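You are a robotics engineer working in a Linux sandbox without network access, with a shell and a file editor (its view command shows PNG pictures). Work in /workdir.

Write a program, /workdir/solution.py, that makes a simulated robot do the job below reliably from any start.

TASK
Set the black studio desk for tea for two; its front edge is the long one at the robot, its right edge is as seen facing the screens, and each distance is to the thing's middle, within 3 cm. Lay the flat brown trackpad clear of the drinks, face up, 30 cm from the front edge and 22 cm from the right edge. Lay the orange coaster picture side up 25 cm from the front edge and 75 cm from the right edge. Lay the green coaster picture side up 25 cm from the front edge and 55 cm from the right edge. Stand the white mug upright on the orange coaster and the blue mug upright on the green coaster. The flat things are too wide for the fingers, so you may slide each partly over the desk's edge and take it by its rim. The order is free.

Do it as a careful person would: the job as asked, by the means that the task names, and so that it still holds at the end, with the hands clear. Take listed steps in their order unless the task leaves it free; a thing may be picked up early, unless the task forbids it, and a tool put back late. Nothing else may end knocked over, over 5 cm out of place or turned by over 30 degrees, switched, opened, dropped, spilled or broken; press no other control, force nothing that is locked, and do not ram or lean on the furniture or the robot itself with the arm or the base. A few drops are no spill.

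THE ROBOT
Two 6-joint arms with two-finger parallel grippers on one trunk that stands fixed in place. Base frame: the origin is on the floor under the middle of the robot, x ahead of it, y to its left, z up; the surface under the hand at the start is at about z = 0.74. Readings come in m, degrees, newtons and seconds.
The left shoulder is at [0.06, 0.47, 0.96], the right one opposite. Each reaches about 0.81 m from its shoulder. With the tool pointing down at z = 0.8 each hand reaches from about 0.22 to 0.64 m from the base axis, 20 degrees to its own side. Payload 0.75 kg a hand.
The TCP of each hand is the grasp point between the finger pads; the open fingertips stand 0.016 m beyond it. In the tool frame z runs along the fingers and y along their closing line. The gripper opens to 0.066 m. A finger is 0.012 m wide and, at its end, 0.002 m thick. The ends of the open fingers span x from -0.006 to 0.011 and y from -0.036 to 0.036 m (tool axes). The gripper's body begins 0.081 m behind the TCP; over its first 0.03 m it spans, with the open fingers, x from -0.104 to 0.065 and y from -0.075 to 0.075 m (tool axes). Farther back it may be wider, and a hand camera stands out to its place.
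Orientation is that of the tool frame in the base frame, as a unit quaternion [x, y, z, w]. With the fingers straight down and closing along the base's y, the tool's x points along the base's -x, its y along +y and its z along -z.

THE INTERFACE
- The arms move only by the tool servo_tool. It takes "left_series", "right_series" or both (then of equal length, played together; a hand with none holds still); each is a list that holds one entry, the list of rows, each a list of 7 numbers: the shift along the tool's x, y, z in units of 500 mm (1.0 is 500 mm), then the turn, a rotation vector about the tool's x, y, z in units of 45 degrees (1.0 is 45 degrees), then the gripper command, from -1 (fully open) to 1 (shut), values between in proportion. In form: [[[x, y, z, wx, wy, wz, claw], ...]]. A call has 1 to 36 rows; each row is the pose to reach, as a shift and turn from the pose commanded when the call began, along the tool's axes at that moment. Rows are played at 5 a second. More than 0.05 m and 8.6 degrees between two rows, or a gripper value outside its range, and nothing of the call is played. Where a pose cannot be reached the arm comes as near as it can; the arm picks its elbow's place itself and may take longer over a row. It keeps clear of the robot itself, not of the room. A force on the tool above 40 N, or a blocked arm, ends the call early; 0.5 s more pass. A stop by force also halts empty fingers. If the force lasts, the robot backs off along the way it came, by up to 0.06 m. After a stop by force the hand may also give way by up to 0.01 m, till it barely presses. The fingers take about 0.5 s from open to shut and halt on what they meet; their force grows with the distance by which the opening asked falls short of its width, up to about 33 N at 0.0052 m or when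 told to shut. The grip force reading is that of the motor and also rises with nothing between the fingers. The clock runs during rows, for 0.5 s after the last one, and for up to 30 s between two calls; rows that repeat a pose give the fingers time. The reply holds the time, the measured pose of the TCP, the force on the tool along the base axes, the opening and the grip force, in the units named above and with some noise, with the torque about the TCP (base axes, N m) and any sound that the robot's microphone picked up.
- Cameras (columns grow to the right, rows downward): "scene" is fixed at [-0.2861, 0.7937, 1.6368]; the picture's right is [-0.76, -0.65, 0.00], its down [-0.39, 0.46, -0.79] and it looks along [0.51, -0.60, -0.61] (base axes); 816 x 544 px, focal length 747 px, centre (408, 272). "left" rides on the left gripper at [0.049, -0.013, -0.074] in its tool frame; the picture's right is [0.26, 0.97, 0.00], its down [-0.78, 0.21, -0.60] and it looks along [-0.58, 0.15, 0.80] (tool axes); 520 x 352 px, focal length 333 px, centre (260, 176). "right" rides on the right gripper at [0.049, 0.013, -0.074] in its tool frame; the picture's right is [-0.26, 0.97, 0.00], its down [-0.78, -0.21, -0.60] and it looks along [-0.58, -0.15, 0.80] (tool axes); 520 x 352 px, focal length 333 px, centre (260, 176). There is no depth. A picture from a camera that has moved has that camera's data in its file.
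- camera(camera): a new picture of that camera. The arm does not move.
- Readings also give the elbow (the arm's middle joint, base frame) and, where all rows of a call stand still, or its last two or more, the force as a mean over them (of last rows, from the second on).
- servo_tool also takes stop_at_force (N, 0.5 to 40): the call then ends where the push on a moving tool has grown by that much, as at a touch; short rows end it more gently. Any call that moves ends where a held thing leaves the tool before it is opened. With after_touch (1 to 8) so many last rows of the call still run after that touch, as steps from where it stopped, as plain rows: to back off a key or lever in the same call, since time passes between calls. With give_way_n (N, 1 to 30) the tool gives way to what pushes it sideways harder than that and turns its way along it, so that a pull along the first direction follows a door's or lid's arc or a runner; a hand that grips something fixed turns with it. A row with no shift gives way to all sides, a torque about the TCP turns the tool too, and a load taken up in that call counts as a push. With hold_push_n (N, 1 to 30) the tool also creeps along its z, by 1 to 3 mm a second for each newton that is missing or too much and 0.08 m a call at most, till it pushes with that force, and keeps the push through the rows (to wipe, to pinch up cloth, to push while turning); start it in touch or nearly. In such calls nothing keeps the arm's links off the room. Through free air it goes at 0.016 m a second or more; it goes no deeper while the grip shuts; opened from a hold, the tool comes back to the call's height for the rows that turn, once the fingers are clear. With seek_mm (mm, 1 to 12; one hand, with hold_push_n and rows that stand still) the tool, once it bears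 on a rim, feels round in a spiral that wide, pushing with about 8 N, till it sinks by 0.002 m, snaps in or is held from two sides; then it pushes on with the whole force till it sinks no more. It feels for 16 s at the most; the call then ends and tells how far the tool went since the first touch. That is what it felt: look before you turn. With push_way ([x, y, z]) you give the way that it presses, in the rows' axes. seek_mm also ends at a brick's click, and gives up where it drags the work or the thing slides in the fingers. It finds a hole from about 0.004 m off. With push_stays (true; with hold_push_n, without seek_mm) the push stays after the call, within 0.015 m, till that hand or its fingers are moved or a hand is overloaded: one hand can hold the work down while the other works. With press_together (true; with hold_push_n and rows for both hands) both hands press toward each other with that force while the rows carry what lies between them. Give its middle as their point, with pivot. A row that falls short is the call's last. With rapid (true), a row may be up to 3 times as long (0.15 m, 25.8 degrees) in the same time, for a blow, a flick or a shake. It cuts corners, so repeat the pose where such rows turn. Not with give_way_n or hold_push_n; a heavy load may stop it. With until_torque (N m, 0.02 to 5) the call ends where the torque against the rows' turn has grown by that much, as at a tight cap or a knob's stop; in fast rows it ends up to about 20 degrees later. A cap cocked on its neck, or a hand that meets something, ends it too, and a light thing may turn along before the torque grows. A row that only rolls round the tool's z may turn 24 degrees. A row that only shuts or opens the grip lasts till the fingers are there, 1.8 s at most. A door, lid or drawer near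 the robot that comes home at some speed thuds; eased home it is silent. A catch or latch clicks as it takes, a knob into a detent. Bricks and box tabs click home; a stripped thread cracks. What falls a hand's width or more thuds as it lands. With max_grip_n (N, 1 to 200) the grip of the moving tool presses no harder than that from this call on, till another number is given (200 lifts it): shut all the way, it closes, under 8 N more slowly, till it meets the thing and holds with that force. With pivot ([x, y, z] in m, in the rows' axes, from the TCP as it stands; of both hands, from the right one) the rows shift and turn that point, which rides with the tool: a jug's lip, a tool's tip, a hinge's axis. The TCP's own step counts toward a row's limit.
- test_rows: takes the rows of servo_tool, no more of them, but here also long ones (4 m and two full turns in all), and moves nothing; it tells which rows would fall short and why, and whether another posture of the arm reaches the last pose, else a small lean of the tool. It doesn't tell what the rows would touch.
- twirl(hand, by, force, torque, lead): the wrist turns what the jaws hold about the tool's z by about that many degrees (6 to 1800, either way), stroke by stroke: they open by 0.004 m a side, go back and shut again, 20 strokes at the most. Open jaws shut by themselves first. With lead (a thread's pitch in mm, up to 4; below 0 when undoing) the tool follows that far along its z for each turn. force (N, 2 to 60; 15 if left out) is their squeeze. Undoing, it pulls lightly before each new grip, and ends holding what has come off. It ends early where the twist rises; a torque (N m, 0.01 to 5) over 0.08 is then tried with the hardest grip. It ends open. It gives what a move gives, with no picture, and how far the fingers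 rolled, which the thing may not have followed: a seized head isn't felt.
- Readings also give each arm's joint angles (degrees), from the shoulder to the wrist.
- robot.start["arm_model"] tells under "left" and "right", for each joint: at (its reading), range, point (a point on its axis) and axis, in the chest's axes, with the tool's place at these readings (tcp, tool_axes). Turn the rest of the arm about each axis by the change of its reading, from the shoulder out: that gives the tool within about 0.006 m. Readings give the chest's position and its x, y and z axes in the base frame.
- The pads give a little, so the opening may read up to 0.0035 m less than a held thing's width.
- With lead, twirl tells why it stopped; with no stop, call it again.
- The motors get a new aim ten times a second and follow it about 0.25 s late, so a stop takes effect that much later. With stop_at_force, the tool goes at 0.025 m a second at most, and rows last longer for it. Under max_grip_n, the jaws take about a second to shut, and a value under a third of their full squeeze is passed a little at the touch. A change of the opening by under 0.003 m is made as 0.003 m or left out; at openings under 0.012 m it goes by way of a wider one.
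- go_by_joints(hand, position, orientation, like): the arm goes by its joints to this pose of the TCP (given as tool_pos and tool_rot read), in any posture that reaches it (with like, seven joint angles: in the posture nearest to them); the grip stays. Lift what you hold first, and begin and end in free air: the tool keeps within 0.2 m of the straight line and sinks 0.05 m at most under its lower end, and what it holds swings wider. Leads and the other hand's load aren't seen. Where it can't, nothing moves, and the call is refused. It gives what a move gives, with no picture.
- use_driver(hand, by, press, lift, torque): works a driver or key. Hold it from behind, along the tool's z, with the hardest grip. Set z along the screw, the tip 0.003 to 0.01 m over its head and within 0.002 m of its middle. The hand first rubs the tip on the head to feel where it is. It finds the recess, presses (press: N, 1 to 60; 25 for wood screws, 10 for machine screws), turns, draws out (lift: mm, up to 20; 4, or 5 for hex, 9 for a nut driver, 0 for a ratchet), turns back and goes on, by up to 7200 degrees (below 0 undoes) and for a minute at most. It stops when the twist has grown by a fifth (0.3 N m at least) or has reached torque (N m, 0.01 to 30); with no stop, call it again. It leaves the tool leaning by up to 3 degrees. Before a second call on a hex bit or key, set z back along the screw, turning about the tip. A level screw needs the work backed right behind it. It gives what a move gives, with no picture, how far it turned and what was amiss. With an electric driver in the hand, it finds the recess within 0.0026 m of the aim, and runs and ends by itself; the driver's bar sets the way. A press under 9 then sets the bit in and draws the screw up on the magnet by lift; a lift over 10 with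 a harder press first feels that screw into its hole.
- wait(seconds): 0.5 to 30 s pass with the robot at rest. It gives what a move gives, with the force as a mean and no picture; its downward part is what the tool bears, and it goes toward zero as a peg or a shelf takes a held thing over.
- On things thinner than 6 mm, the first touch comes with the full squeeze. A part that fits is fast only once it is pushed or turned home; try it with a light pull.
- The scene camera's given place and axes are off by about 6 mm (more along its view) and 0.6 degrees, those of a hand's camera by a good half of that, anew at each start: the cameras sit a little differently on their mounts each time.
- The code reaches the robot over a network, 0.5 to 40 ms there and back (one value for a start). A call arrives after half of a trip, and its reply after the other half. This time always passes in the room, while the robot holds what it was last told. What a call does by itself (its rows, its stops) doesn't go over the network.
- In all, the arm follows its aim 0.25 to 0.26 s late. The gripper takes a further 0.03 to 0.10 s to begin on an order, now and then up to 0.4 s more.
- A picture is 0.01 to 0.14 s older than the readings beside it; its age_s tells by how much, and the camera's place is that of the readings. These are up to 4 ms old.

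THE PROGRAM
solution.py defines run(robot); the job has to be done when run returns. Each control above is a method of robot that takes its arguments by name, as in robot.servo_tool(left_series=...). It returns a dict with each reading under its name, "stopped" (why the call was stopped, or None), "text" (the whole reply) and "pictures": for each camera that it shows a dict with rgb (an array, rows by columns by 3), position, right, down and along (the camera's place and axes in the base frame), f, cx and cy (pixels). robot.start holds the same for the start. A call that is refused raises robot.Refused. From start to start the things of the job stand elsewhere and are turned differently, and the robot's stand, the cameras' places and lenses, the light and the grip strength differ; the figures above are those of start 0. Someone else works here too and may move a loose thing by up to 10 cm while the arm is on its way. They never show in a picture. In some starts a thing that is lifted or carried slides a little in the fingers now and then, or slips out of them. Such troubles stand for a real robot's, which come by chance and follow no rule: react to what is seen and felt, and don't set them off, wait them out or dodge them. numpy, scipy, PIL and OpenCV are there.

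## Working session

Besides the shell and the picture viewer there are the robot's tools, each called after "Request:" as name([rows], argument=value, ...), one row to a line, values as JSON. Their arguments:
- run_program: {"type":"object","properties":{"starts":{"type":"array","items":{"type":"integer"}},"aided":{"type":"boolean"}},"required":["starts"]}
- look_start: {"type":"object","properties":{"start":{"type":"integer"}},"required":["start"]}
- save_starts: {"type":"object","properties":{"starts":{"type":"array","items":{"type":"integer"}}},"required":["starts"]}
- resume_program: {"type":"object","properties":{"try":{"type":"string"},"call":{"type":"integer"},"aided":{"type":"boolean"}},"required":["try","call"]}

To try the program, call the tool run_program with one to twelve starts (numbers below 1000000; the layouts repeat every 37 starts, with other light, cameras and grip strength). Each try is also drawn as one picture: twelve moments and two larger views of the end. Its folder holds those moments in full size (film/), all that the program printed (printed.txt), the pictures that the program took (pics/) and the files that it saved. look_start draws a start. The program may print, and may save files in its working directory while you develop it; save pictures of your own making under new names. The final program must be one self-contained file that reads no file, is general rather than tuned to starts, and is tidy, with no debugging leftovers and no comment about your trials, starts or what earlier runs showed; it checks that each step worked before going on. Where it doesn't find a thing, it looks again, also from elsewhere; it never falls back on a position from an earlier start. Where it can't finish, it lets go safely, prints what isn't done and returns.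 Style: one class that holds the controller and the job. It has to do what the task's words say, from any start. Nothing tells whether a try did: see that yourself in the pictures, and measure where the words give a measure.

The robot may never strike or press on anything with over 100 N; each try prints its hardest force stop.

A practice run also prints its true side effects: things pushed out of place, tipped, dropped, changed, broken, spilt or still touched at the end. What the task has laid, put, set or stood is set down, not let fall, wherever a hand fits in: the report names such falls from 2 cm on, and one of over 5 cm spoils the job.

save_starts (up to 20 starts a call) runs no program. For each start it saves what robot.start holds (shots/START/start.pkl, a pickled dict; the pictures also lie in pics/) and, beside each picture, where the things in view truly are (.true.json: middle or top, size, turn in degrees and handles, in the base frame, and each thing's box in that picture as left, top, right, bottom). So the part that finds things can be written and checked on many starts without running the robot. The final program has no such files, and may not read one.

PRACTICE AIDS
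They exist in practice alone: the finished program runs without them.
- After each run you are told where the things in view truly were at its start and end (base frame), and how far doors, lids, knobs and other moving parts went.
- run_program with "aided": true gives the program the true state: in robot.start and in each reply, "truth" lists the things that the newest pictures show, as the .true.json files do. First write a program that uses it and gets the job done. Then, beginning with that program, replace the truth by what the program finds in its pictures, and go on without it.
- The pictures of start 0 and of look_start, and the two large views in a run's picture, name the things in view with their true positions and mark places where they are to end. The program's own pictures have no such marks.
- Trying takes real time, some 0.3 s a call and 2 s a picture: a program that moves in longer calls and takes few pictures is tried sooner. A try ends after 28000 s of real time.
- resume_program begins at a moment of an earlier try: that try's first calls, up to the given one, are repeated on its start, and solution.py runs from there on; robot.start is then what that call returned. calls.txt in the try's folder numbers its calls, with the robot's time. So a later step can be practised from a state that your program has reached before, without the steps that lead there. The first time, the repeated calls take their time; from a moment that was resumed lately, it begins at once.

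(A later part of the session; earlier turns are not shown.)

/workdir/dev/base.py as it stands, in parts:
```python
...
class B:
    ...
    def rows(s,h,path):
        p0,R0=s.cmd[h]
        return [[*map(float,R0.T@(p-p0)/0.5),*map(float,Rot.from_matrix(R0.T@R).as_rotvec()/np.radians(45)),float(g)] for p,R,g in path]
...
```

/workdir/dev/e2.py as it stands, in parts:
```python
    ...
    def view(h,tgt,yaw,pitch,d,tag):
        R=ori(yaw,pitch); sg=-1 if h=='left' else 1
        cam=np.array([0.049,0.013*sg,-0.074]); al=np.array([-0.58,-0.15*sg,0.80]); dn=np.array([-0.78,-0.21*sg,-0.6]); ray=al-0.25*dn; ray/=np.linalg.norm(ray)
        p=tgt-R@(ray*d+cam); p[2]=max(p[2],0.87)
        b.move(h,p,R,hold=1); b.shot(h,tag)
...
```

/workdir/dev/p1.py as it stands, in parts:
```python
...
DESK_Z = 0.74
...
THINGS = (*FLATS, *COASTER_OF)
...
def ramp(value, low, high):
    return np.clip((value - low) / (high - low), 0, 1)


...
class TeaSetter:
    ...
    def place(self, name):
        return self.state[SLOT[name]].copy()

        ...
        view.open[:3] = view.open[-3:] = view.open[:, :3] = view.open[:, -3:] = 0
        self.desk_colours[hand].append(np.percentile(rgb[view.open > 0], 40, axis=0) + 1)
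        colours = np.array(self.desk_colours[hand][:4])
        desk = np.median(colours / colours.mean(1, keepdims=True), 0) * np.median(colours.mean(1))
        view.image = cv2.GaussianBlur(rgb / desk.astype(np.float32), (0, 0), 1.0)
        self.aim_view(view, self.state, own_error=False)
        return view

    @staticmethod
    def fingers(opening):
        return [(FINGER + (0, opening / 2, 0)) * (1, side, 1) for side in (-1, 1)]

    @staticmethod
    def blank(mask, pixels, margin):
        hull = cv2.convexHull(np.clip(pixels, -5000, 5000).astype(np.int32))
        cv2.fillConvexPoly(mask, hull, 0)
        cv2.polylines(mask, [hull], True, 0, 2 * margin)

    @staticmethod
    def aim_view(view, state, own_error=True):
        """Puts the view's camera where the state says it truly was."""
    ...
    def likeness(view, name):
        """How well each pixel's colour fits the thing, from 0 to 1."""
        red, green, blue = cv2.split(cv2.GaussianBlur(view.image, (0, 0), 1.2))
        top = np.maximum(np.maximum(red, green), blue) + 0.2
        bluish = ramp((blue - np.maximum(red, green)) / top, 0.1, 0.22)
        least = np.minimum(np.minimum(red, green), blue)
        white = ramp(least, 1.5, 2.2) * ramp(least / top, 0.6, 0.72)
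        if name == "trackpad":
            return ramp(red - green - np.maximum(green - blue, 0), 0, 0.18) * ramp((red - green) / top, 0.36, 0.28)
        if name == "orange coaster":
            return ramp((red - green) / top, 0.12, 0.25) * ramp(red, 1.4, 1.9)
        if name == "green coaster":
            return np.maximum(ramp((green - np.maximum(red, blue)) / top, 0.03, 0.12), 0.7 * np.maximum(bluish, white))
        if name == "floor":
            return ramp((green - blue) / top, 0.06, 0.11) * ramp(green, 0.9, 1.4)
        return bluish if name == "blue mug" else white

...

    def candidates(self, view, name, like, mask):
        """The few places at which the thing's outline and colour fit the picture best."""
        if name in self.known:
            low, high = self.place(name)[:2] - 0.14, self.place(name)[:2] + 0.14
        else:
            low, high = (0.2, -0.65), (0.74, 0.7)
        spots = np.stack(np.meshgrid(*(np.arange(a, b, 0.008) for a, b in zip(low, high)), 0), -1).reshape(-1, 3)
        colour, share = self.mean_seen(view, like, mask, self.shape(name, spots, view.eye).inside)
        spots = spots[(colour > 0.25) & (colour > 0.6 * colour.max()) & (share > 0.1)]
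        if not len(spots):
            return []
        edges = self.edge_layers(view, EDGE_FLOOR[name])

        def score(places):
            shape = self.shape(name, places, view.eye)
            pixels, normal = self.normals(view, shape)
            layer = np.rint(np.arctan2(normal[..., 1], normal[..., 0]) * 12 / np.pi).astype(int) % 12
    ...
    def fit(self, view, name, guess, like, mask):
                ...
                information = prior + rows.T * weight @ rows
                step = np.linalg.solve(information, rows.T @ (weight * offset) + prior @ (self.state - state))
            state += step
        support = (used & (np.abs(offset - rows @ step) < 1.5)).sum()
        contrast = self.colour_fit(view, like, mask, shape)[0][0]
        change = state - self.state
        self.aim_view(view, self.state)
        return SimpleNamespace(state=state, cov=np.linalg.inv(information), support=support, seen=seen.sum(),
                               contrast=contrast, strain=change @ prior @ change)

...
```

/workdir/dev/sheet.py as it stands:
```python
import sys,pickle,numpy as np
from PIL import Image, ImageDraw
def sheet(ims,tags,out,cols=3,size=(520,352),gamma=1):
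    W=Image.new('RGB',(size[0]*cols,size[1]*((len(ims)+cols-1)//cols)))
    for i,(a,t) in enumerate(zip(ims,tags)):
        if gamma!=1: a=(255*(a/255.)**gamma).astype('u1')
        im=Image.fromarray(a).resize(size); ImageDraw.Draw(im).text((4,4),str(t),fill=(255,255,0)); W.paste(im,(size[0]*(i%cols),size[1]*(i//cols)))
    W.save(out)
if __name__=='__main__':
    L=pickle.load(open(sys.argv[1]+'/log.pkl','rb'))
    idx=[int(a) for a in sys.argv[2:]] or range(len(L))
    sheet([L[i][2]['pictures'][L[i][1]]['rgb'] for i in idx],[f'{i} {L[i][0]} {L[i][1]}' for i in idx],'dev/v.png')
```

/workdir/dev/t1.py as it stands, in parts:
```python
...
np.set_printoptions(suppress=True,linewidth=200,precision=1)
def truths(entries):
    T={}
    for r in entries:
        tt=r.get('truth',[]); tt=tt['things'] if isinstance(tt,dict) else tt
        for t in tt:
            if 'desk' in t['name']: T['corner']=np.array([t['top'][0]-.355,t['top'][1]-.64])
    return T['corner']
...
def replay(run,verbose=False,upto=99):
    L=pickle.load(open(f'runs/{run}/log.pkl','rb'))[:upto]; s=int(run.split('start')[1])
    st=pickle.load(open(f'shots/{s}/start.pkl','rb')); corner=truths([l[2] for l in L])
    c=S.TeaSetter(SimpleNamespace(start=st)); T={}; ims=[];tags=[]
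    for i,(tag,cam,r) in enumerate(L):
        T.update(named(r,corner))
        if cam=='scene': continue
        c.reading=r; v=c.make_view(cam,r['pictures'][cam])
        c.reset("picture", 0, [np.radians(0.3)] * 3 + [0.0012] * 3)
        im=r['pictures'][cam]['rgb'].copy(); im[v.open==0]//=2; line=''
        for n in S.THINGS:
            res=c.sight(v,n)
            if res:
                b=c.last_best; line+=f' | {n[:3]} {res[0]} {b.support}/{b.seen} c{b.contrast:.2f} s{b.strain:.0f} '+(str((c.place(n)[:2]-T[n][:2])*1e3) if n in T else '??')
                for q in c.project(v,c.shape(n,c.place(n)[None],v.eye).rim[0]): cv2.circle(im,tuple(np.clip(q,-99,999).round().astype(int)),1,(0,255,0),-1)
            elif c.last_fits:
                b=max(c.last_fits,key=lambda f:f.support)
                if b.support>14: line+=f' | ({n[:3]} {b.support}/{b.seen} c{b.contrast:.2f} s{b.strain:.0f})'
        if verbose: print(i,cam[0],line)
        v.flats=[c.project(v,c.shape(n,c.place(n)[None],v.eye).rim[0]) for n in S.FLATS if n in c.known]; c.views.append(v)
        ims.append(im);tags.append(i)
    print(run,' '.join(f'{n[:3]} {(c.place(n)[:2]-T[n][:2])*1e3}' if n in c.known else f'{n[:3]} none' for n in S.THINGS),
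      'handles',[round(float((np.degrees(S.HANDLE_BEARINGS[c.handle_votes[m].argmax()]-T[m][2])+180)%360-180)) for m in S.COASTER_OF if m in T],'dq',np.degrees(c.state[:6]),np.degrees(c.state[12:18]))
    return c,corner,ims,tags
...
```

```bash
cd /workdir; python3 - <<'E'
s=open('dev/p1.py').read()
s=s.replace("0.7 * np.maximum(bluish, white))","0.6 * bluish)")
open('dev/p1.py','w').write(s)
E
for r in 007_start9 007_start12 007_start20; do python3 dev/t1.py $r; done; python3 dev/t1.py 007_start4 007_start21 007_start23 007_start31 007_start35 004_start0 005_start1 005_start8
```

```text
1 l  | whi m 29/29 c0.79 s0 [ -5.5 -18.8]
2 r  | tra m 50/50 c0.88 s0 [6.3 3.7] | (gre 29/64 c0.37 s0) | blu m 40/64 c0.82 s0 [11.7  4.7]
3 r  | tra t 64/64 c0.88 s0 [7.  2.3] | blu t 23/23 c0.97 s0 [11.8  4. ]
4 r  | tra t 43/43 c0.88 s0 [4.6 0. ] | ora m 39/39 c0.79 s0 [3.5 2.4] | gre m 64/64 c0.58 s1 [ 3.8 -2. ]
5 r  | tra t 18/18 c0.90 s0 [ 6.4 -1.3]
6 r  | tra t 23/23 c0.94 s0 [ 5.7 -1. ]
7 r  | tra t 46/46 c0.76 s1 [ 3.6 -1.1]
8 r  | tra t 44/44 c0.87 s0 [ 3.5 -1.3]
10 l  | whi t 55/64 c0.84 s1 [ -9.2 -16.4]
11 l  | tra t 19/20 c0.63 s0 [1.8 0.1] | ora t 64/64 c0.81 s1 [-3.7  2. ] | gre t 57/64 c0.68 s0 [-1.9  1.6]
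12 l  | ora t 64/64 c0.80 s0 [-4.4  1. ]
13 l  | ora t 40/40 c0.81 s0 [-4.8  1.5] | gre t 42/42 c0.61 s0 [-2.6  2.1]
007_start9 tra [1.2 3.4] ora [-5.2  1. ] gre [-2.6  2.1] whi [-7.3  1.5] blu [4.1 6.6] handles [-7, -13] dq [-0.3  0.6  0.2  1.1  0.9 -1.2] [ 0.7 -0.2  0.3 -0.2 -0.7  0.2]
4.342949628829956
1 l 
2 r  | tra m 39/39 c0.90 s0 [0.3 6.6] | (whi 18/64 c0.24 s0) | blu m 59/64 c0.80 s1 [-3.7  0.6]
3 r  | tra t 48/49 c0.81 s1 [-0.9  4.3] | (blu 26/42 c0.66 s0)
4 r  | tra t 24/24 c0.79 s0 [-3.3  2.2] | gre m 33/34 c0.57 s1 [-2.8 13.9] | blu t 30/43 c0.97 s0 [-4.8  3.8]
5 r  | tra t 62/62 c0.58 s0 [-6.9  4.8] | (whi 22/64 c0.71 s0)
6 r  | tra t 57/59 c0.67 s0 [-6.4  3.7] | (whi 15/46 c0.67 s0)
7 r  | tra t 50/52 c0.37 s0 [-7.4  3.8]
8 r  | tra t 55/55 c0.73 s0 [-7.3  3.6]
10 l  | whi m 59/64 c0.84 s0 [ -8.1 -17.1]
11 l  | tra t 44/45 c0.54 s1 [-9.9  5.2] | ora m 50/50 c0.86 s1 [-1.9  3.1] | gre t 64/64 c0.62 s0 [-5.2  6.5] | blu t 36/40 c0.74 s0 [-4.3  0.1]
12 l  | ora t 64/64 c0.83 s0 [-3.4  5. ] | gre t 44/44 c0.58 s0 [-3.4  5.3]
13 l  | (gre 16/17 c0.25 s0) | (blu 17/17 c0.97 s0)
007_start12 tra [-7.   1.3] ora [-2.7  5.1] gre [-3.4  5.3] whi [-6.6 -0. ] blu [-3.7  0.1] handles [-15, -8] dq [ 0.6 -1.1  0.8 -1.3 -1.  -5.3] [-1.2 -0.1 -0.3  2.6  1.9 -1.7]
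6.1104583740234375
1 l  | ora m 28/28 c0.76 s0 [1.4 2.2]
2 r  | (tra 27/27 c0.93 s0) | gre m 46/64 c0.52 s0 [ 306.6 -167.6] | (whi 22/64 c0.47 s0) | blu m 51/64 c0.83 s0 [0.9 3.8]
3 r  | tra m 42/42 c0.89 s0 [ 5.3 -3.4] | (whi 16/39 c0.40 s0) | blu t 20/24 c0.57 s0 [-0.6  0.4]
4 r  | ora t 33/33 c0.63 s0 [ 1.5 -1.2] | (whi 15/31 c0.65 s0)
5 r  | tra t 64/64 c0.59 s1 [ 2.1 -1.7] | (whi 29/64 c0.61 s0)
6 r  | tra t 37/37 c0.65 s0 [4.5 0.1] | (whi 20/46 c0.68 s0)
7 r  | tra t 52/54 c0.37 s0 [3.5 1.1]
8 r  | tra t 49/49 c0.80 s0 [3.6 1.3]
10 l  | whi m 62/64 c0.94 s0 [-4.3  5. ]
11 l  | ora t 64/64 c0.82 s0 [-1.2  5.2]
12 l  | ora t 49/49 c0.77 s0 [-0.7  5.3]
13 l  | ora t 45/45 c0.70 s0 [-0.3  4.6]
007_start20 tra [3.2 2.3] ora [-0.3  4.6] gre [ 304.1 -165.5] whi [-3.5  5.1] blu [0.3 5.5] handles [4, -5] dq [ 0.6  0.1 -0.  -0.8  0.3 -1. ] [ 0.2  0.4 -1.2 -0.1  0.6  1. ]
4.769336700439453
007_start4 tra [1.3 1.9] ora [-2.4  2.9] gre [-1.5  2.5] whi [-4.7  5.1] blu [0.9 3.7] handles [2, 8] dq [-0.6  0.1  0.1  3.2  0.3 -1.1] [-0.2 -0.1 -0.5  2.2 -1.3 -2. ]
007_start21 tra [-0.1  7.4] ora [ -2.2 -10.1] gre [-1.9 -8.5] whi [  6.2 -12.7] blu [ 3.4 11.2] handles [-10, 0] dq [-0.9 -0.1 -1.2  0.  -0.5 -2.3] [ 1.1  0.3 -1.1  0.2  0.4 -2.9]
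007_start23 tra [-4.9  2.1] ora [-4.8  1.3] gre [-4.2  1.5] whi [-6.5 -1.4] blu [-3.2  1.7] handles [-12, 8] dq [-1.2  0.2 -0.4  2.2 -0.5 -0.4] [-1.6  0.3 -1.5  4.1  4.2 -0.1]
007_start31 tra [-23.   21.3] ora [-7.5  1. ] gre [-6.1  1.1] whi [-7.5  1.1] blu [-2.3 -3. ] handles [0, 6] dq [-0.6 -0.6  0.7  3.   0.8 -0.7] [ 1.2 -0.2  0.3 -3.  -1.1 -1.5]
007_start35 tra [-3.1 21. ] ora [6.9 2.3] gre [4.1 4. ] whi [ 5.1 -0.9] blu [8.5 2.9] handles [-11, -6] dq [-0.2  0.9 -1.4  0.1 -0.7 -4.5] [-0.1 -0.3 -1.1  0.6 -0.9  3.9]
004_start0 tra [ 4.4 -1.2] ora [ 1.2 -2.7] gre [ 1.7 -0.9] whi none blu [8.6 0.1] handles [98, -1] dq [ 0.5 -0.1 -0.5 -1.5  0.9  1.3] [-0.2  0.5 -2.   0.7  1.2  2.4]
005_start1 tra [-184.2   84. ] ora [-98.2 -21.8] gre [-2.  -0.2] whi [-281.2 -440.3] blu [-3.4 -6.5] handles [59, -8] dq [-1.5 -0.8  1.1  2.4 -2.4  0.1] [ 0.8 -0.  -1.  -2.8  2.8 -3.2]
005_start8 tra [-24.  -11.6] ora [-97.6 -26.9] gre [ 0.8 -6.6] whi [-220.6 -314.6] blu [ 2. -9.] handles [-26, 9] dq [-1.8  2.5 -3.   4.5  2.   0.3] [-2.1 -1.7  2.1  4.8 -0.8 -1.3]
10.607247114181519
```

```bash
cd /workdir; for r in 007_start21 007_start31 007_start35; do python3 dev/t1.py $r; cp dev/v.png dev/v_$r.png; done; python3 dev/t1.py 005_start8 | cut -c1-230
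```

```text
1 l  | (ora 21/21 c0.93 s0) | (gre 20/20 c0.53 s0)
2 r  | tra m 34/34 c0.92 s0 [-15.1  -0.6] | gre m 42/45 c0.58 s2 [10.9  2. ] | (whi 20/64 c0.49 s0) | blu m 42/64 c0.91 s0 [ 2.3 -6.4]
3 r  | tra t 50/50 c0.88 s1 [1.9 2.1] | (ora 16/50 c0.22 s0) | blu t 42/51 c0.98 s0 [7.6 1.3]
4 r  | (tra 17/17 c0.82 s0) | ora m 64/64 c0.79 s3 [ 2.2 -3.6] | gre t 50/64 c0.56 s1 [ 4.8 -3.4] | (whi 21/59 c0.50 s0) | blu t 25/31 c0.96 s0 [ 7.1 -5.5]
5 r  | tra t 64/64 c0.65 s0 [ 0.3 -2.7] | (whi 28/64 c0.70 s0) | blu t 18/18 c0.94 s0 [ 5.  -4.6]
6 r  | tra t 42/42 c0.78 s0 [ 2.  -1.2]
7 r  | tra t 34/35 c0.61 s0 [2.  0.2]
8 r  | tra t 41/41 c0.86 s0 [ 2.3 -0.1]
10 l  | whi m 61/64 c0.80 s0 [ 1. -4.]
11 l  | tra t 31/37 c0.44 s1 [0.8 3.4] | ora m 64/64 c0.85 s1 [  0.1 -12.8] | gre m 64/64 c0.63 s1 [ -1.3 -11.6] | (blu 17/17 c0.52 s0)
12 l  | ora t 64/64 c0.81 s3 [ -1.2 -10.6]
13 l  | ora t 54/54 c0.79 s1 [-1.3 -9.9] | gre t 49/49 c0.65 s0 [-1.9 -8.5]
007_start21 tra [-0.1  7.4] ora [ -2.2 -10.1] gre [-1.9 -8.5] whi [  6.2 -12.7] blu [ 3.4 11.2] handles [-10, 0] dq [-0.9 -0.1 -1.2  0.  -0.5 -2.3] [ 1.1  0.3 -1.1  0.2  0.4 -2.9]
5.320753574371338
1 l  | whi m 29/30 c0.97 s0 [ -8.8 -16.4]
2 r  | tra m 33/33 c0.93 s0 [-21.4 -10.8] | (gre 34/64 c0.46 s0) | blu m 62/64 c0.98 s0 [-18.5 -15.6]
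3 r  | tra t 51/53 c0.90 s1 [-10.9 -10.4] | blu t 25/29 c0.97 s0 [ -9.4 -11.4]
4 r  | tra t 34/35 c0.85 s0 [-6.5 -7. ] | ora m 30/30 c0.41 s0 [-4.8 -1.1] | gre m 37/38 c0.47 s0 [-4.4  0.3] | (blu 15/22 c0.92 s0)
5 r  | tra t 34/34 c0.72 s0 [-4.3 -5.7]
6 r  | tra t 42/42 c0.75 s0 [-3.4 -5.5]
7 r  | tra t 41/41 c0.67 s0 [-1.6 -3.7]
8 r  | tra t 42/42 c0.84 s0 [-1.3 -3.6]
10 l  | whi t 59/64 c0.95 s1 [-4.8 -9.9]
11 l  | tra m 35/38 c0.36 s1 [-42.6   0.7] | ora t 64/64 c0.84 s0 [-6.  -1.1] | gre t 64/64 c0.60 s0 [-4.8 -0.9] | blu t 21/22 c0.80 s0 [-2.3 -5.3]
12 l  | ora t 64/64 c0.78 s1 [-7.3  1.5] | gre t 44/44 c0.53 s0 [-6.3  1.3]
13 l  | ora t 24/24 c0.73 s0 [-7.6  1.1] | gre t 36/36 c0.46 s0 [-6.1  1.1]
007_start31 tra [-23.   21.3] ora [-7.5  1. ] gre [-6.1  1.1] whi [-7.5  1.1] blu [-2.3 -3. ] handles [0, 6] dq [-0.6 -0.6  0.7  3.   0.8 -0.7] [ 1.2 -0.2  0.3 -3.  -1.1 -1.5]
3.780125379562378
1 l  | whi m 33/36 c0.96 s0 [  8.4 -17.5]
2 r  | tra m 49/49 c0.91 s2 [19.5 -8.7] | (ora 24/38 c0.25 s0) | (gre 30/64 c0.28 s1) | blu m 53/64 c0.84 s0 [ 3.6 11.6]
3 r  | tra t 45/45 c0.90 s2 [ 7.  -5.5]
4 r  | tra t 50/51 c0.85 s0 [ 7.6 -2.3] | ora m 34/34 c0.75 s0 [ 6.6 -4.2] | (gre 25/38 c0.53 s0) | blu t 23/28 c0.95 s0 [ 8.2 -2. ]
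5 r  | tra t 30/30 c0.69 s0 [ 5.6 -1.4]
6 r  | tra t 42/45 c0.66 s0 [6.5 0.7]
7 r  | tra t 48/51 c0.56 s0 [5.8 1.1]
8 r  | tra t 40/42 c0.75 s0 [6.  1.4]
10 l  | (gre 17/23 c0.34 s0) | whi t 60/64 c0.84 s0 [  0.1 -14.3]
11 l  | tra m 52/64 c0.51 s2 [-22.7  36.3] | ora t 64/64 c0.58 s1 [2.4 5.9] | gre m 64/64 c0.52 s1 [-0.4  9.9] | (blu 15/19 c0.52 s0)
12 l  | ora t 57/57 c0.79 s0 [3.8 4.5] | gre t 35/35 c0.56 s0 [2.7 5.5]
13 l  | ora t 34/34 c0.76 s0 [6.7 2.2] | gre t 37/37 c0.45 s1 [4.1 4. ]
007_start35 tra [-3.1 21. ] ora [6.9 2.3] gre [4.1 4. ] whi [ 5.1 -0.9] blu [8.5 2.9] handles [-11, -6] dq [-0.2  0.9 -1.4  0.1 -0.7 -4.5] [-0.1 -0.3 -1.1  0.6 -0.9  3.9]
4.369356155395508
0 l  | (tra 25/49 c0.21 s0) | ora m 64/64 c0.81 s1 [-10.6  -9.9] | gre m 48/48 c0.73 s1 [-9.2 -3.4] | (whi 20/48 c0.26 s0)
1 l  | (tra 28/50 c0.36 s0) | ora t 64/64 c0.76 s1 [-0.1 -7.2] | gre t 45/45 c0.69 s1 [ 0.1 -5.2] | whi m 33/52 c0.56 s0 [-221.4 -314.3] | (blu 15/33 c0.34 s0)
2 l  | (tra 26/43 c0.30 s0) | ora t 64/64 c0.78 s0 [ 1.7 -6. ] | gre t 35/35 c0.71 s0 [ 1.9 -5. ] | (whi 28/54 c0.58 s0) | (blu 15/22 c0.15 s0)
3 l  | (tra 16/22 c0.27 s0) | (ora 20/31 c0.28 s0) | (whi 27/48 c0.47 s0)
4 l  | (tra 29/56 c0.37 s0) | ora t 64/64 c0.79 s0 [ 2.7 -6.8] | gre t 32/32 c0.71 s0 [ 1.3 -6.6] | (whi 24/57 c0.32 s0)
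5 l  | (tra 28/46 c0.36 s0) | ora t 57/57 c0.76 s0 [ 2.2 -7.4] | gre t 23/23 c0.69 s0 [ 0.7 -7. ] | (whi 20/47 c0.31 s0)
6 l  | (tra 17/23 c0.31 s0) | ora t 50/50 c0.78 s0 [ 0.4 -6. ] | gre t 26/26 c0.75 s0 [ 2.  -4.9] | (whi 15/61 c0.49 s0) | (blu 28/33 c0.95 s0)
7 l  | (tra 24/30 c0.37 s0) | ora t 41/41 c0.73 s0 [-0.5 -6. ] | gre t 37/37 c0.63 s0 [ 2.2 -4.5] | (whi 16/39 c0.45 s0) | blu m 29/32 c0.86 s0 [ 6.3 -4. ]
8 l  | tra m 28/28 c0.70 s0 [ 12.6 -12.6] | ora t 43/43 c0.77 s0 [-0.5 -7.1] | gre t 42/42 c0.61 s0 [ 1.7 -4.8] | (whi 19/52 c0.34 s0) | blu t 35/41 c0.72 s0 [ 5.2 -5.1]
9 l  | ora t 64/64 c0.77 s0 [-0.8 -5.8] | gre t 30/30 c0.72 s0 [ 0.9 -4.6] | (whi 21/53 c0.52 s0)
10 r  | tra t 46/51 c0.73 s1 [ 1.6 -7.6] | gre t 35/35 c0.46 s1 [ 0.2 -5.9] | blu t 52/64 c0.98 s0 [ 2.4 -6.2]
11 r  | tra t 52/52 c0.71 s0 [ 3.6 -3.8] | gre t 32/32 c0.34 s0 [ 0.6 -4.7] | blu t 49/64 c0.98 s0 [ 2.4 -6.3]
12 r  | tra t 47/47 c0.76 s0 [ 1.4 -5. ] | gre t 19/19 c0.24 s0 [-0.2 -4.8] | blu t 42/64 c0.98 s0 [ 1.3 -7. ]
13 r  | tra t 48/48 c0.86 s0 [-0.2 -5.9] | gre t 33/33 c0.42 s0 [-0.8 -5.5] | (whi 15/32 c0.45 s0) | blu t 55/64 c0.98 s0 [ 0.7 -7.5]
14 r  | tra t 47/47 c0.91 s0 [ 0.2 -5.9] | gre t 45/48 c0.62 s0 [-0.8 -5.4] | (whi 25/64 c0.23 s0) | blu t 53/63 c0.98 s0 [ 1.3 -6.7]
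15 r  | tra t 29/29 c0.93 s0 [ 0.4 -6.6] | ora t 30/30 c0.85 s0 [-2.  -6.8] | gre t 47/51 c0.60 s0 [-1.  -5.9] | (whi 27/64 c0.15 s0)
16 r  | tra t 36/36 c0.86 s0 [ 1.2 -6.9] | gre t 34/34 c0.69 s0 [-0.9 -6. ] | blu t 51/60 c0.98 s0 [ 1.7 -6.4]
17 r  | tra t 59/59 c0.82 s1 [ 0.8 -7.2] | gre t 29/29 c0.36 s0 [-1.1 -6.4]
18 r  | tra t 48/48 c0.83 s0 [ 0.7 -7. ] | gre t 28/28 c0.29 s0 [-1.  -6.1] | blu t 55/64 c0.98 s0 [ 2.  -6.5]
19 l  | ora t 37/37 c0.72 s2 [ 0.2 -7.4]
20 l  | ora t 26/26 c0.79 s5 [ 0.5 -7.2]
21 l  | ora t 26/26 c0.75 s4 [-3.6 -3.9]
22 l  | (ora 26/26 c0.77 s7)
23 r 
24 r 
005_start8 tra [-24.  -11.6] ora [-97.6 -26.9] gre [ 0.8 -6.6] whi [-220.6 -314.6] blu [ 2. -9.] handles [-26, 9] dq [-1.8  2.5 -3.   4.5  2.   0.3] [-2.1 -1.7  2.1  4.8 -0.8 -1.3]
10.580151557922363
```

View /workdir/dev/v_007_start21.png

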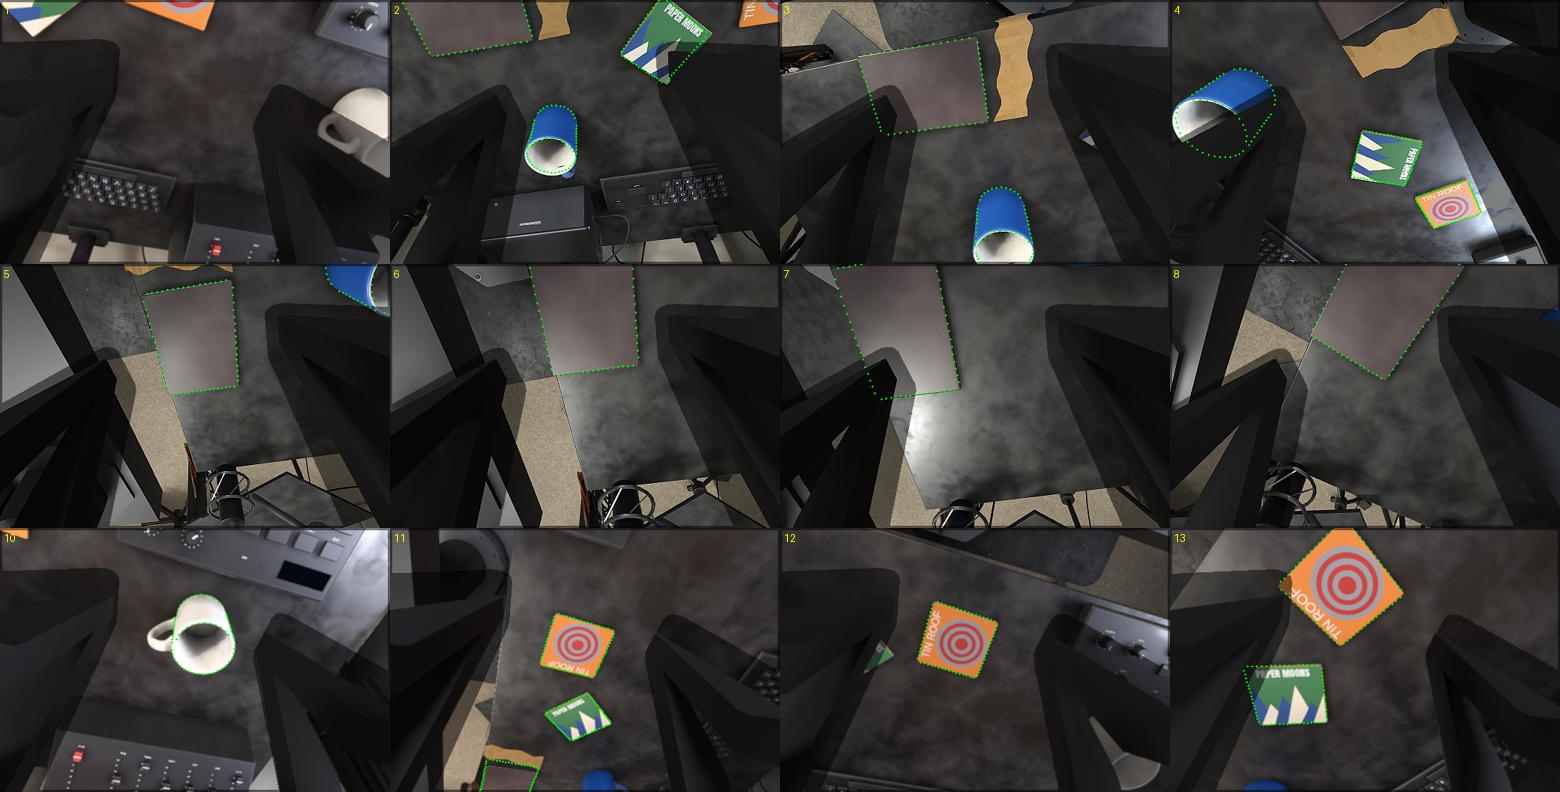

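```bash
cd /workdir; python3 - <<'E'
s=open('dev/p1.py').read()
s=s.replace("""        spots = spots[(colour > 0.25) & (colour > 0.6 * colour.max()) & (share > 0.1)]""",
"""        colour *= (share > 0.1) & self.in_range(view, spots)
        spots = spots[(colour > 0.25) & (colour > 0.6 * colour.max())]""")
s=s.replace("""    def candidates(self""","""    @staticmethod
    def in_range(view, places):
        return np.linalg.norm(places[..., :2] - view.eye[:2], axis=-1) < 1.3 * (view.eye[2] - DESK_Z) + 0.03

    def candidates(self""")
s=s.replace("""        if name in self.known:
            guesses.insert""","""        if name in self.known and self.in_range(view, self.place(name)):
            guesses.insert""")
s=s.replace("contrast=contrast, strain","off=np.where(seen&used,(offset-rows@step)*depth[:,0]/view.focal*np.sign(((pixels-pixels.mean(0))*normal).sum(1)),np.nan),contrast=contrast, strain")
s=s.replace("ramp(least / top, 0.6, 0.72)","ramp(least / top, 0.68, 0.78)")
open('dev/p1.py','w').write(s)
s=open('dev/t1.py').read()
s=s.replace("b=c.last_best; ","b=c.last_best; OFF.setdefault(n,[]).append(b.off) if b.seen>56 else 0; ").replace("def truths","OFF={}\ndef truths")
s=s.replace("for n in S.THINGS:\n            res","for n in S.THINGS[::-1]:\n            res")
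s+="""    for n in S.COASTER_OF:
        if n in OFF and len(sys.argv)>2: print(n,len(OFF[n]),np.nanmedian(OFF[n],0)*1e3,np.nanstd(OFF[n],0)*1e3)
"""
open('dev/t1.py','w').write(s)
E
python3 dev/t1.py 007_start{4,9,12,20,21,23,31,35} 005_start8; python3 dev/sheet.py runs/005_start8 19 20 21 22 23 24; cp dev/v.png dev/v1.png; python3 dev/sheet.py runs/006_start6; cat dev/e2.py dev/e3.py
```

```text
007_start4 tra [1.1 1.2] ora [-1.7  3.2] gre [-1.2  3. ] whi [-3.8  5.2] blu [1.1 3.2] handles [2, 8] dq [-0.8  0.3 -0.1  3.4  0.4 -1.1] [-0.2 -0.1 -0.4  2.2 -1.3 -1.9]
007_start9 tra [0.9 3.7] ora [-4.9  1.1] gre [-2.7  3. ] whi [-7.2  1.6] blu [2.  6.9] handles [-7, -3] dq [-0.4  1.  -0.3  1.2  1.4 -1.3] [ 0.6  0.6 -0.7 -0.   0.   0.1]
007_start12 tra [-8.   0.6] ora [-3.1  4.1] gre [-4.1  4.2] whi [-5.9 -1.4] blu [-6.  -0.3] handles [-15, -8] dq [ 0.5 -0.7  0.2 -1.3 -0.5 -5.2] [-1.   0.7 -1.   2.5  2.4 -1.5]
007_start20 tra [1.9 3.4] ora [-1.6  4.5] gre [-0.9  7.7] whi [-2.8  3.6] blu [0.5 5.8] handles [4, -5] dq [ 0.2  0.3 -0.5 -0.5  0.8 -0.9] [-0.   1.  -1.7  0.3  1.   0.7]
007_start21 tra [1.1 1. ] ora [-0.3  0.1] gre [-0.7  2. ] whi [ 1.5 -3.9] blu [4. 2.] handles [-10, 0] dq [-0.6 -0.8 -0.1  0.6 -0.7 -1.9] [-0.1  1.2 -1.4  0.3  0.7 -3.1]
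007_start23 tra [-4.7  2.4] ora [-5.4  1.4] gre [-5.3  1.9] whi [-7.1 -2. ] blu [0.9 2.9] handles [-12, 8] dq [-1.4  0.5 -1.   2.3 -0.1 -0.4] [-1.4  0.4 -1.6  4.1  4.3 -0. ]
007_start31 tra [-3.8 -4.7] ora [-5.5  2.1] gre [-5.4  2.3] whi [-5.2  2.3] blu [-3.8 -3.5] handles [0, 6] dq [-0.9 -0.4  0.5  3.5  0.9 -0.6] [ 1.  -0.3  0.5 -2.8 -1.2 -1.5]
007_start35 tra [4.  3.6] ora [3.9 0.5] gre [4.9 1.6] whi [0.2 0.4] blu [5.8 4. ] handles [-11, -6] dq [ 0.2  0.3 -0.7 -0.5 -1.3 -5.2] [ 0.2 -0.  -1.5  0.6 -0.6  4.1]
005_start8 tra [-23.8 -11.4] ora [-98.8 -26.6] gre [-0.1 -5.9] whi [ 2.6 -6. ] blu [ 1.3 -7.7] handles [84, 9] dq [-1.8  2.5 -3.   4.5  2.   0. ] [-2.1 -1.7  2.   5.  -0.8 -1.6]
8.880906581878662
white mug 8 [ 0.4  0.3  0.3  0.   0.  -0.   0.1 -0.1 -0.3 -0.3 -0.3 -0.1  0.  -0.   0.1  0.2  0.4  0.5  0.4  0.5  0.4  0.4  0.1  0.3  0.   0.  -0.1 -0.  -0.2 -0.   0.1 -0.9  0.   0.   0.2 -0.  -0.   0.  -0.1
  0.1  0.3  0.2  0.2  0.3 -0.8 -0.3 -0.7 -0.4  0.   0.   0.2  0.3  0.3  1.  -0.4 -0.2 -0.2 -0.1 -0.1  0.   0.1  0.3 -0.1  0.2] [0.5 0.4 0.4 0.5 0.5 0.4 0.5 0.5 0.5 0.6 0.5 0.4 0.5 0.4 0.4 0.4 0.4 0.6 1.1 1.1 1.  0.9 0.8 0.6 0.5 0.3 0.3 0.3 0.4 1.  1.1 1.7 0.5 0.4 0.4 0.4 0.3 0.4 0.4 0.6 0.4 0.6 0.8 0.8 0.9 1.  0.2 0.6 0.7
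 0.7 0.5 0.6 0.8 0.9 0.7 0.5 0.7 0.5 0.5 0.4 0.2 0.7 0.5 0.6]
blue mug 15 [ 0.6  0.3  0.3  0.3  0.3  0.2  0.3  0.3  0.2  0.4  0.3  0.3  0.4  0.4  0.3  0.2  0.3  0.3  0.6  0.7  2.4  1.9  2.   0.9  0.5  0.1  0.3  0.   0.6  0.3  1.2  1.8  0.3  0.3  0.3  0.  -0.   0.  -0.6
  0.   0.3  0.3  0.2  0.2 -0.4 -0.  -0.  -0.2  0.3  0.4  0.7  0.7  1.   0.  -0.3 -0.   0.   0.3  0.3  0.3  0.7  0.7  0.4  0.2] [1.  0.8 0.7 0.8 0.7 0.6 0.7 0.6 0.7 0.6 0.7 0.6 0.5 0.5 0.5 0.4 0.6 0.5 0.6 0.5 0.6 0.9 0.9 1.2 1.1 1.  0.9 0.9 1.  0.9 0.8 0.8 0.8 0.9 0.8 0.8 0.6 0.6 0.9 1.5 1.1 1.4 0.7 1.1 1.  1.  0.6 0.8 0.5
 0.4 0.5 0.4 0.5 1.  0.9 0.6 0.4 0.4 0.5 0.8 0.6 0.9 0.7 0.9]
def truth(b):
    r=b.r.camera(camera='scene'); T=r['truth']; T=T['things'] if isinstance(T,dict) else T
    return [t for t in T if t['name'] in('trackpad','printed coaster','mug')]
def run(robot):
    b=B(robot); T=truth(b)
    print([(t['name'],t['centre']) for t in T])
    pad=np.array([t['centre'] for t in T if t['name']=='trackpad'][0]); cs=sorted([t['centre'] for t in T if 'coaster' in t['name']],key=lambda c:c[1]); gr,og=np.array(cs)
    def view(h,tgt,yaw,pitch,d,tag):
        R=ori(yaw,pitch); sg=-1 if h=='left' else 1
        cam=np.array([0.049,0.013*sg,-0.074]); al=np.array([-0.58,-0.15*sg,0.80]); dn=np.array([-0.78,-0.21*sg,-0.6]); ray=al-0.25*dn; ray/=np.linalg.norm(ray)
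        p=tgt-R@(ray*d+cam); p[2]=max(p[2],0.87)
        b.move(h,p,R,hold=1); b.shot(h,tag)
    b.move('right',[0.3,-0.3,1.0],ori(0))
    m=(gr+og)/2
    for yaw,pitch,d in[(0,0,.35),(0,-15,.35),(0,-30,.35),(0,-20,.25),(0,-20,.42),(30,-20,.35),(-30,-20,.35),(-60,-20,.35),(-90,-10,.35),(0,-20,.35)]:
        view('left',m,yaw,pitch,d,f'{yaw},{pitch},{d}')
    b.move('left',[0.3,0.3,1.0],ori(0))
    m=(gr+pad)/2
    for yaw,pitch,d in[(0,-10,.4),(0,-30,.4),(0,-20,.33),(0,-20,.45),(30,-20,.4),(60,-20,.4),(-30,-20,.4),(-60,-20,.4),(0,-20,.4)]:
        view('right',m,yaw,pitch,d,f'{yaw},{pitch},{d}')
    b.move('right',[pad[0],pad[1],0.9],ori(0))
    print('DRAG')
    b.move('left',[og[0],og[1],0.83],ori(0),hold=1); b.shot('left','above')
    b.move('left',[og[0],og[1],0.785],ori(0),g=0,hold=1); b.shot('left','above')
    r=b.move('left',[og[0],og[1],0.75],step=0.005,stop_at_force=8); print(r['text'][:200]); b.shot('left','touch')
    r=b.move('left',b.cmd['left'][0],hold=4,hold_push_n=6); print(r['text'][-300:])
    r=b.move('left',b.cmd['left'][0]+[0.1,0.02,0],step=0.01,hold_push_n=6); b.shot('left','dragged');print([(t['name'],t['centre'],t['yaw']) for t in truth(b)])
    b.cmd['left']=b.pose('left'); b.move('left',b.cmd['left'][0]+[0,0,0.1])
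    b.move('right',[pad[0],pad[1],0.785],ori(0),g=0,hold=1); b.shot('right','above')
    for z in (0.775,0.77,0.765,0.76,0.755,0.75,0.745): b.move('right',[pad[0],pad[1],z],hold=1)
    for k in range(4): b.move('right',b.cmd['right'][0]+[0.05,-0.01,0],step=0.01);print([(t['name'],t['centre'],t['yaw']) for t in truth(b) if t['name']=='trackpad'])
    b.shot('right','dragged')
    b.move('right',b.cmd['right'][0]+[0,0,0.1])
    b.save()
def truth(b):
    r=b.r.camera(camera='scene'); T=r['truth']
    return [t for t in T if t['name'] in('trackpad','printed coaster','mug')]
def mug(b,h):
    t=sorted([t for t in truth(b) if t['name']=='mug'],key=lambda t:t['centre'][1])[0 if h=='right' else -1]
    a=np.radians(t['yaw']); return np.array(t['centre'][:2])-0.019*np.array([np.cos(a),np.sin(a)]),t
def run(robot):
    b=B(robot); say=b.say; b.say=lambda *a:None
    def settle(h,p,R=None,g=None,**kw):
        b.move(h,b.cmd[h][0]+p-b.pose(h)[0],R,g,hold=1,**kw)
    h='right'
    for tilt in (0,20,35,45):
        c,t=mug(b,h); yaw=np.degrees(np.arctan2(c[1]+0.47,c[0]-0.06))
        R=ori(yaw,tilt); y=R[:,1]; f=np.array([np.cos(np.radians(yaw)),np.sin(np.radians(yaw)),0])
        side=-np.sign(np.sin(np.radians(t['yaw']-yaw))); d=0.022
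        def tcp(c): return np.r_[c,0.835-d]+side*0.0365*y+f*d*np.tan(np.radians(tilt))/2-0.016*R[:,2]
        b.move(h,b.cmd[h][0]*[1,1,0]+[0,0,0.93]); b.move(h,tcp(c)+[0,0,0.08]-0.02*f,R,g=-0.3,hold=1); b.shot(h,f'{tilt} above')
        c,t=mug(b,h); p=tcp(c); settle(h,p+[0,0,0.035]); settle(h,p,step=0.01); say(h,f'T{tilt} at'); b.shot(h,f'{tilt} at');print('   want',p.round(4),t['centre'],t['yaw'],t['tilt'])
        b.move(h,b.cmd[h][0],g=1,hold=3); say(h,' shut'); t=mug(b,h)[1]; print('   ',t['centre'],t['yaw'],t['tilt'])
        c0=b.cmd[h][0].copy()
        b.move(h,c0+[0,0,0.04],step=0.008,hold=2); say(h,' up'); b.shot(h,f'{tilt} up'); t=mug(b,h)[1]; print('   ',t['centre'],t['yaw'],t['tilt'],t['foot_top_z'])
        b.move(h,c0+[0,0.03,0.04],step=0.01); b.move(h,c0+[0,0,0.04],step=0.01,hold=1); t=mug(b,h)[1]; print('   ',t['centre'],t['yaw'],t['tilt'],t['foot_top_z'])
        for dz in(0.012,0.006,0,-0.006): b.move(h,c0+[0,0,dz],step=0.006,hold=1); print('     dz',dz,((b.pose(h)[0]-b.cmd[h][0])*1e3).round(1),b.last[h+'_wrist_force'],mug(b,h)[1]['foot_top_z'])
        b.move(h,b.cmd[h][0],g=-0.3,hold=2); b.move(h,c0+[0,0,0.07],step=0.015); t=mug(b,h)[1]; print('   end',t['centre'],t['yaw'],t['tilt'])
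    b.save()
    print('.'*2500)
```

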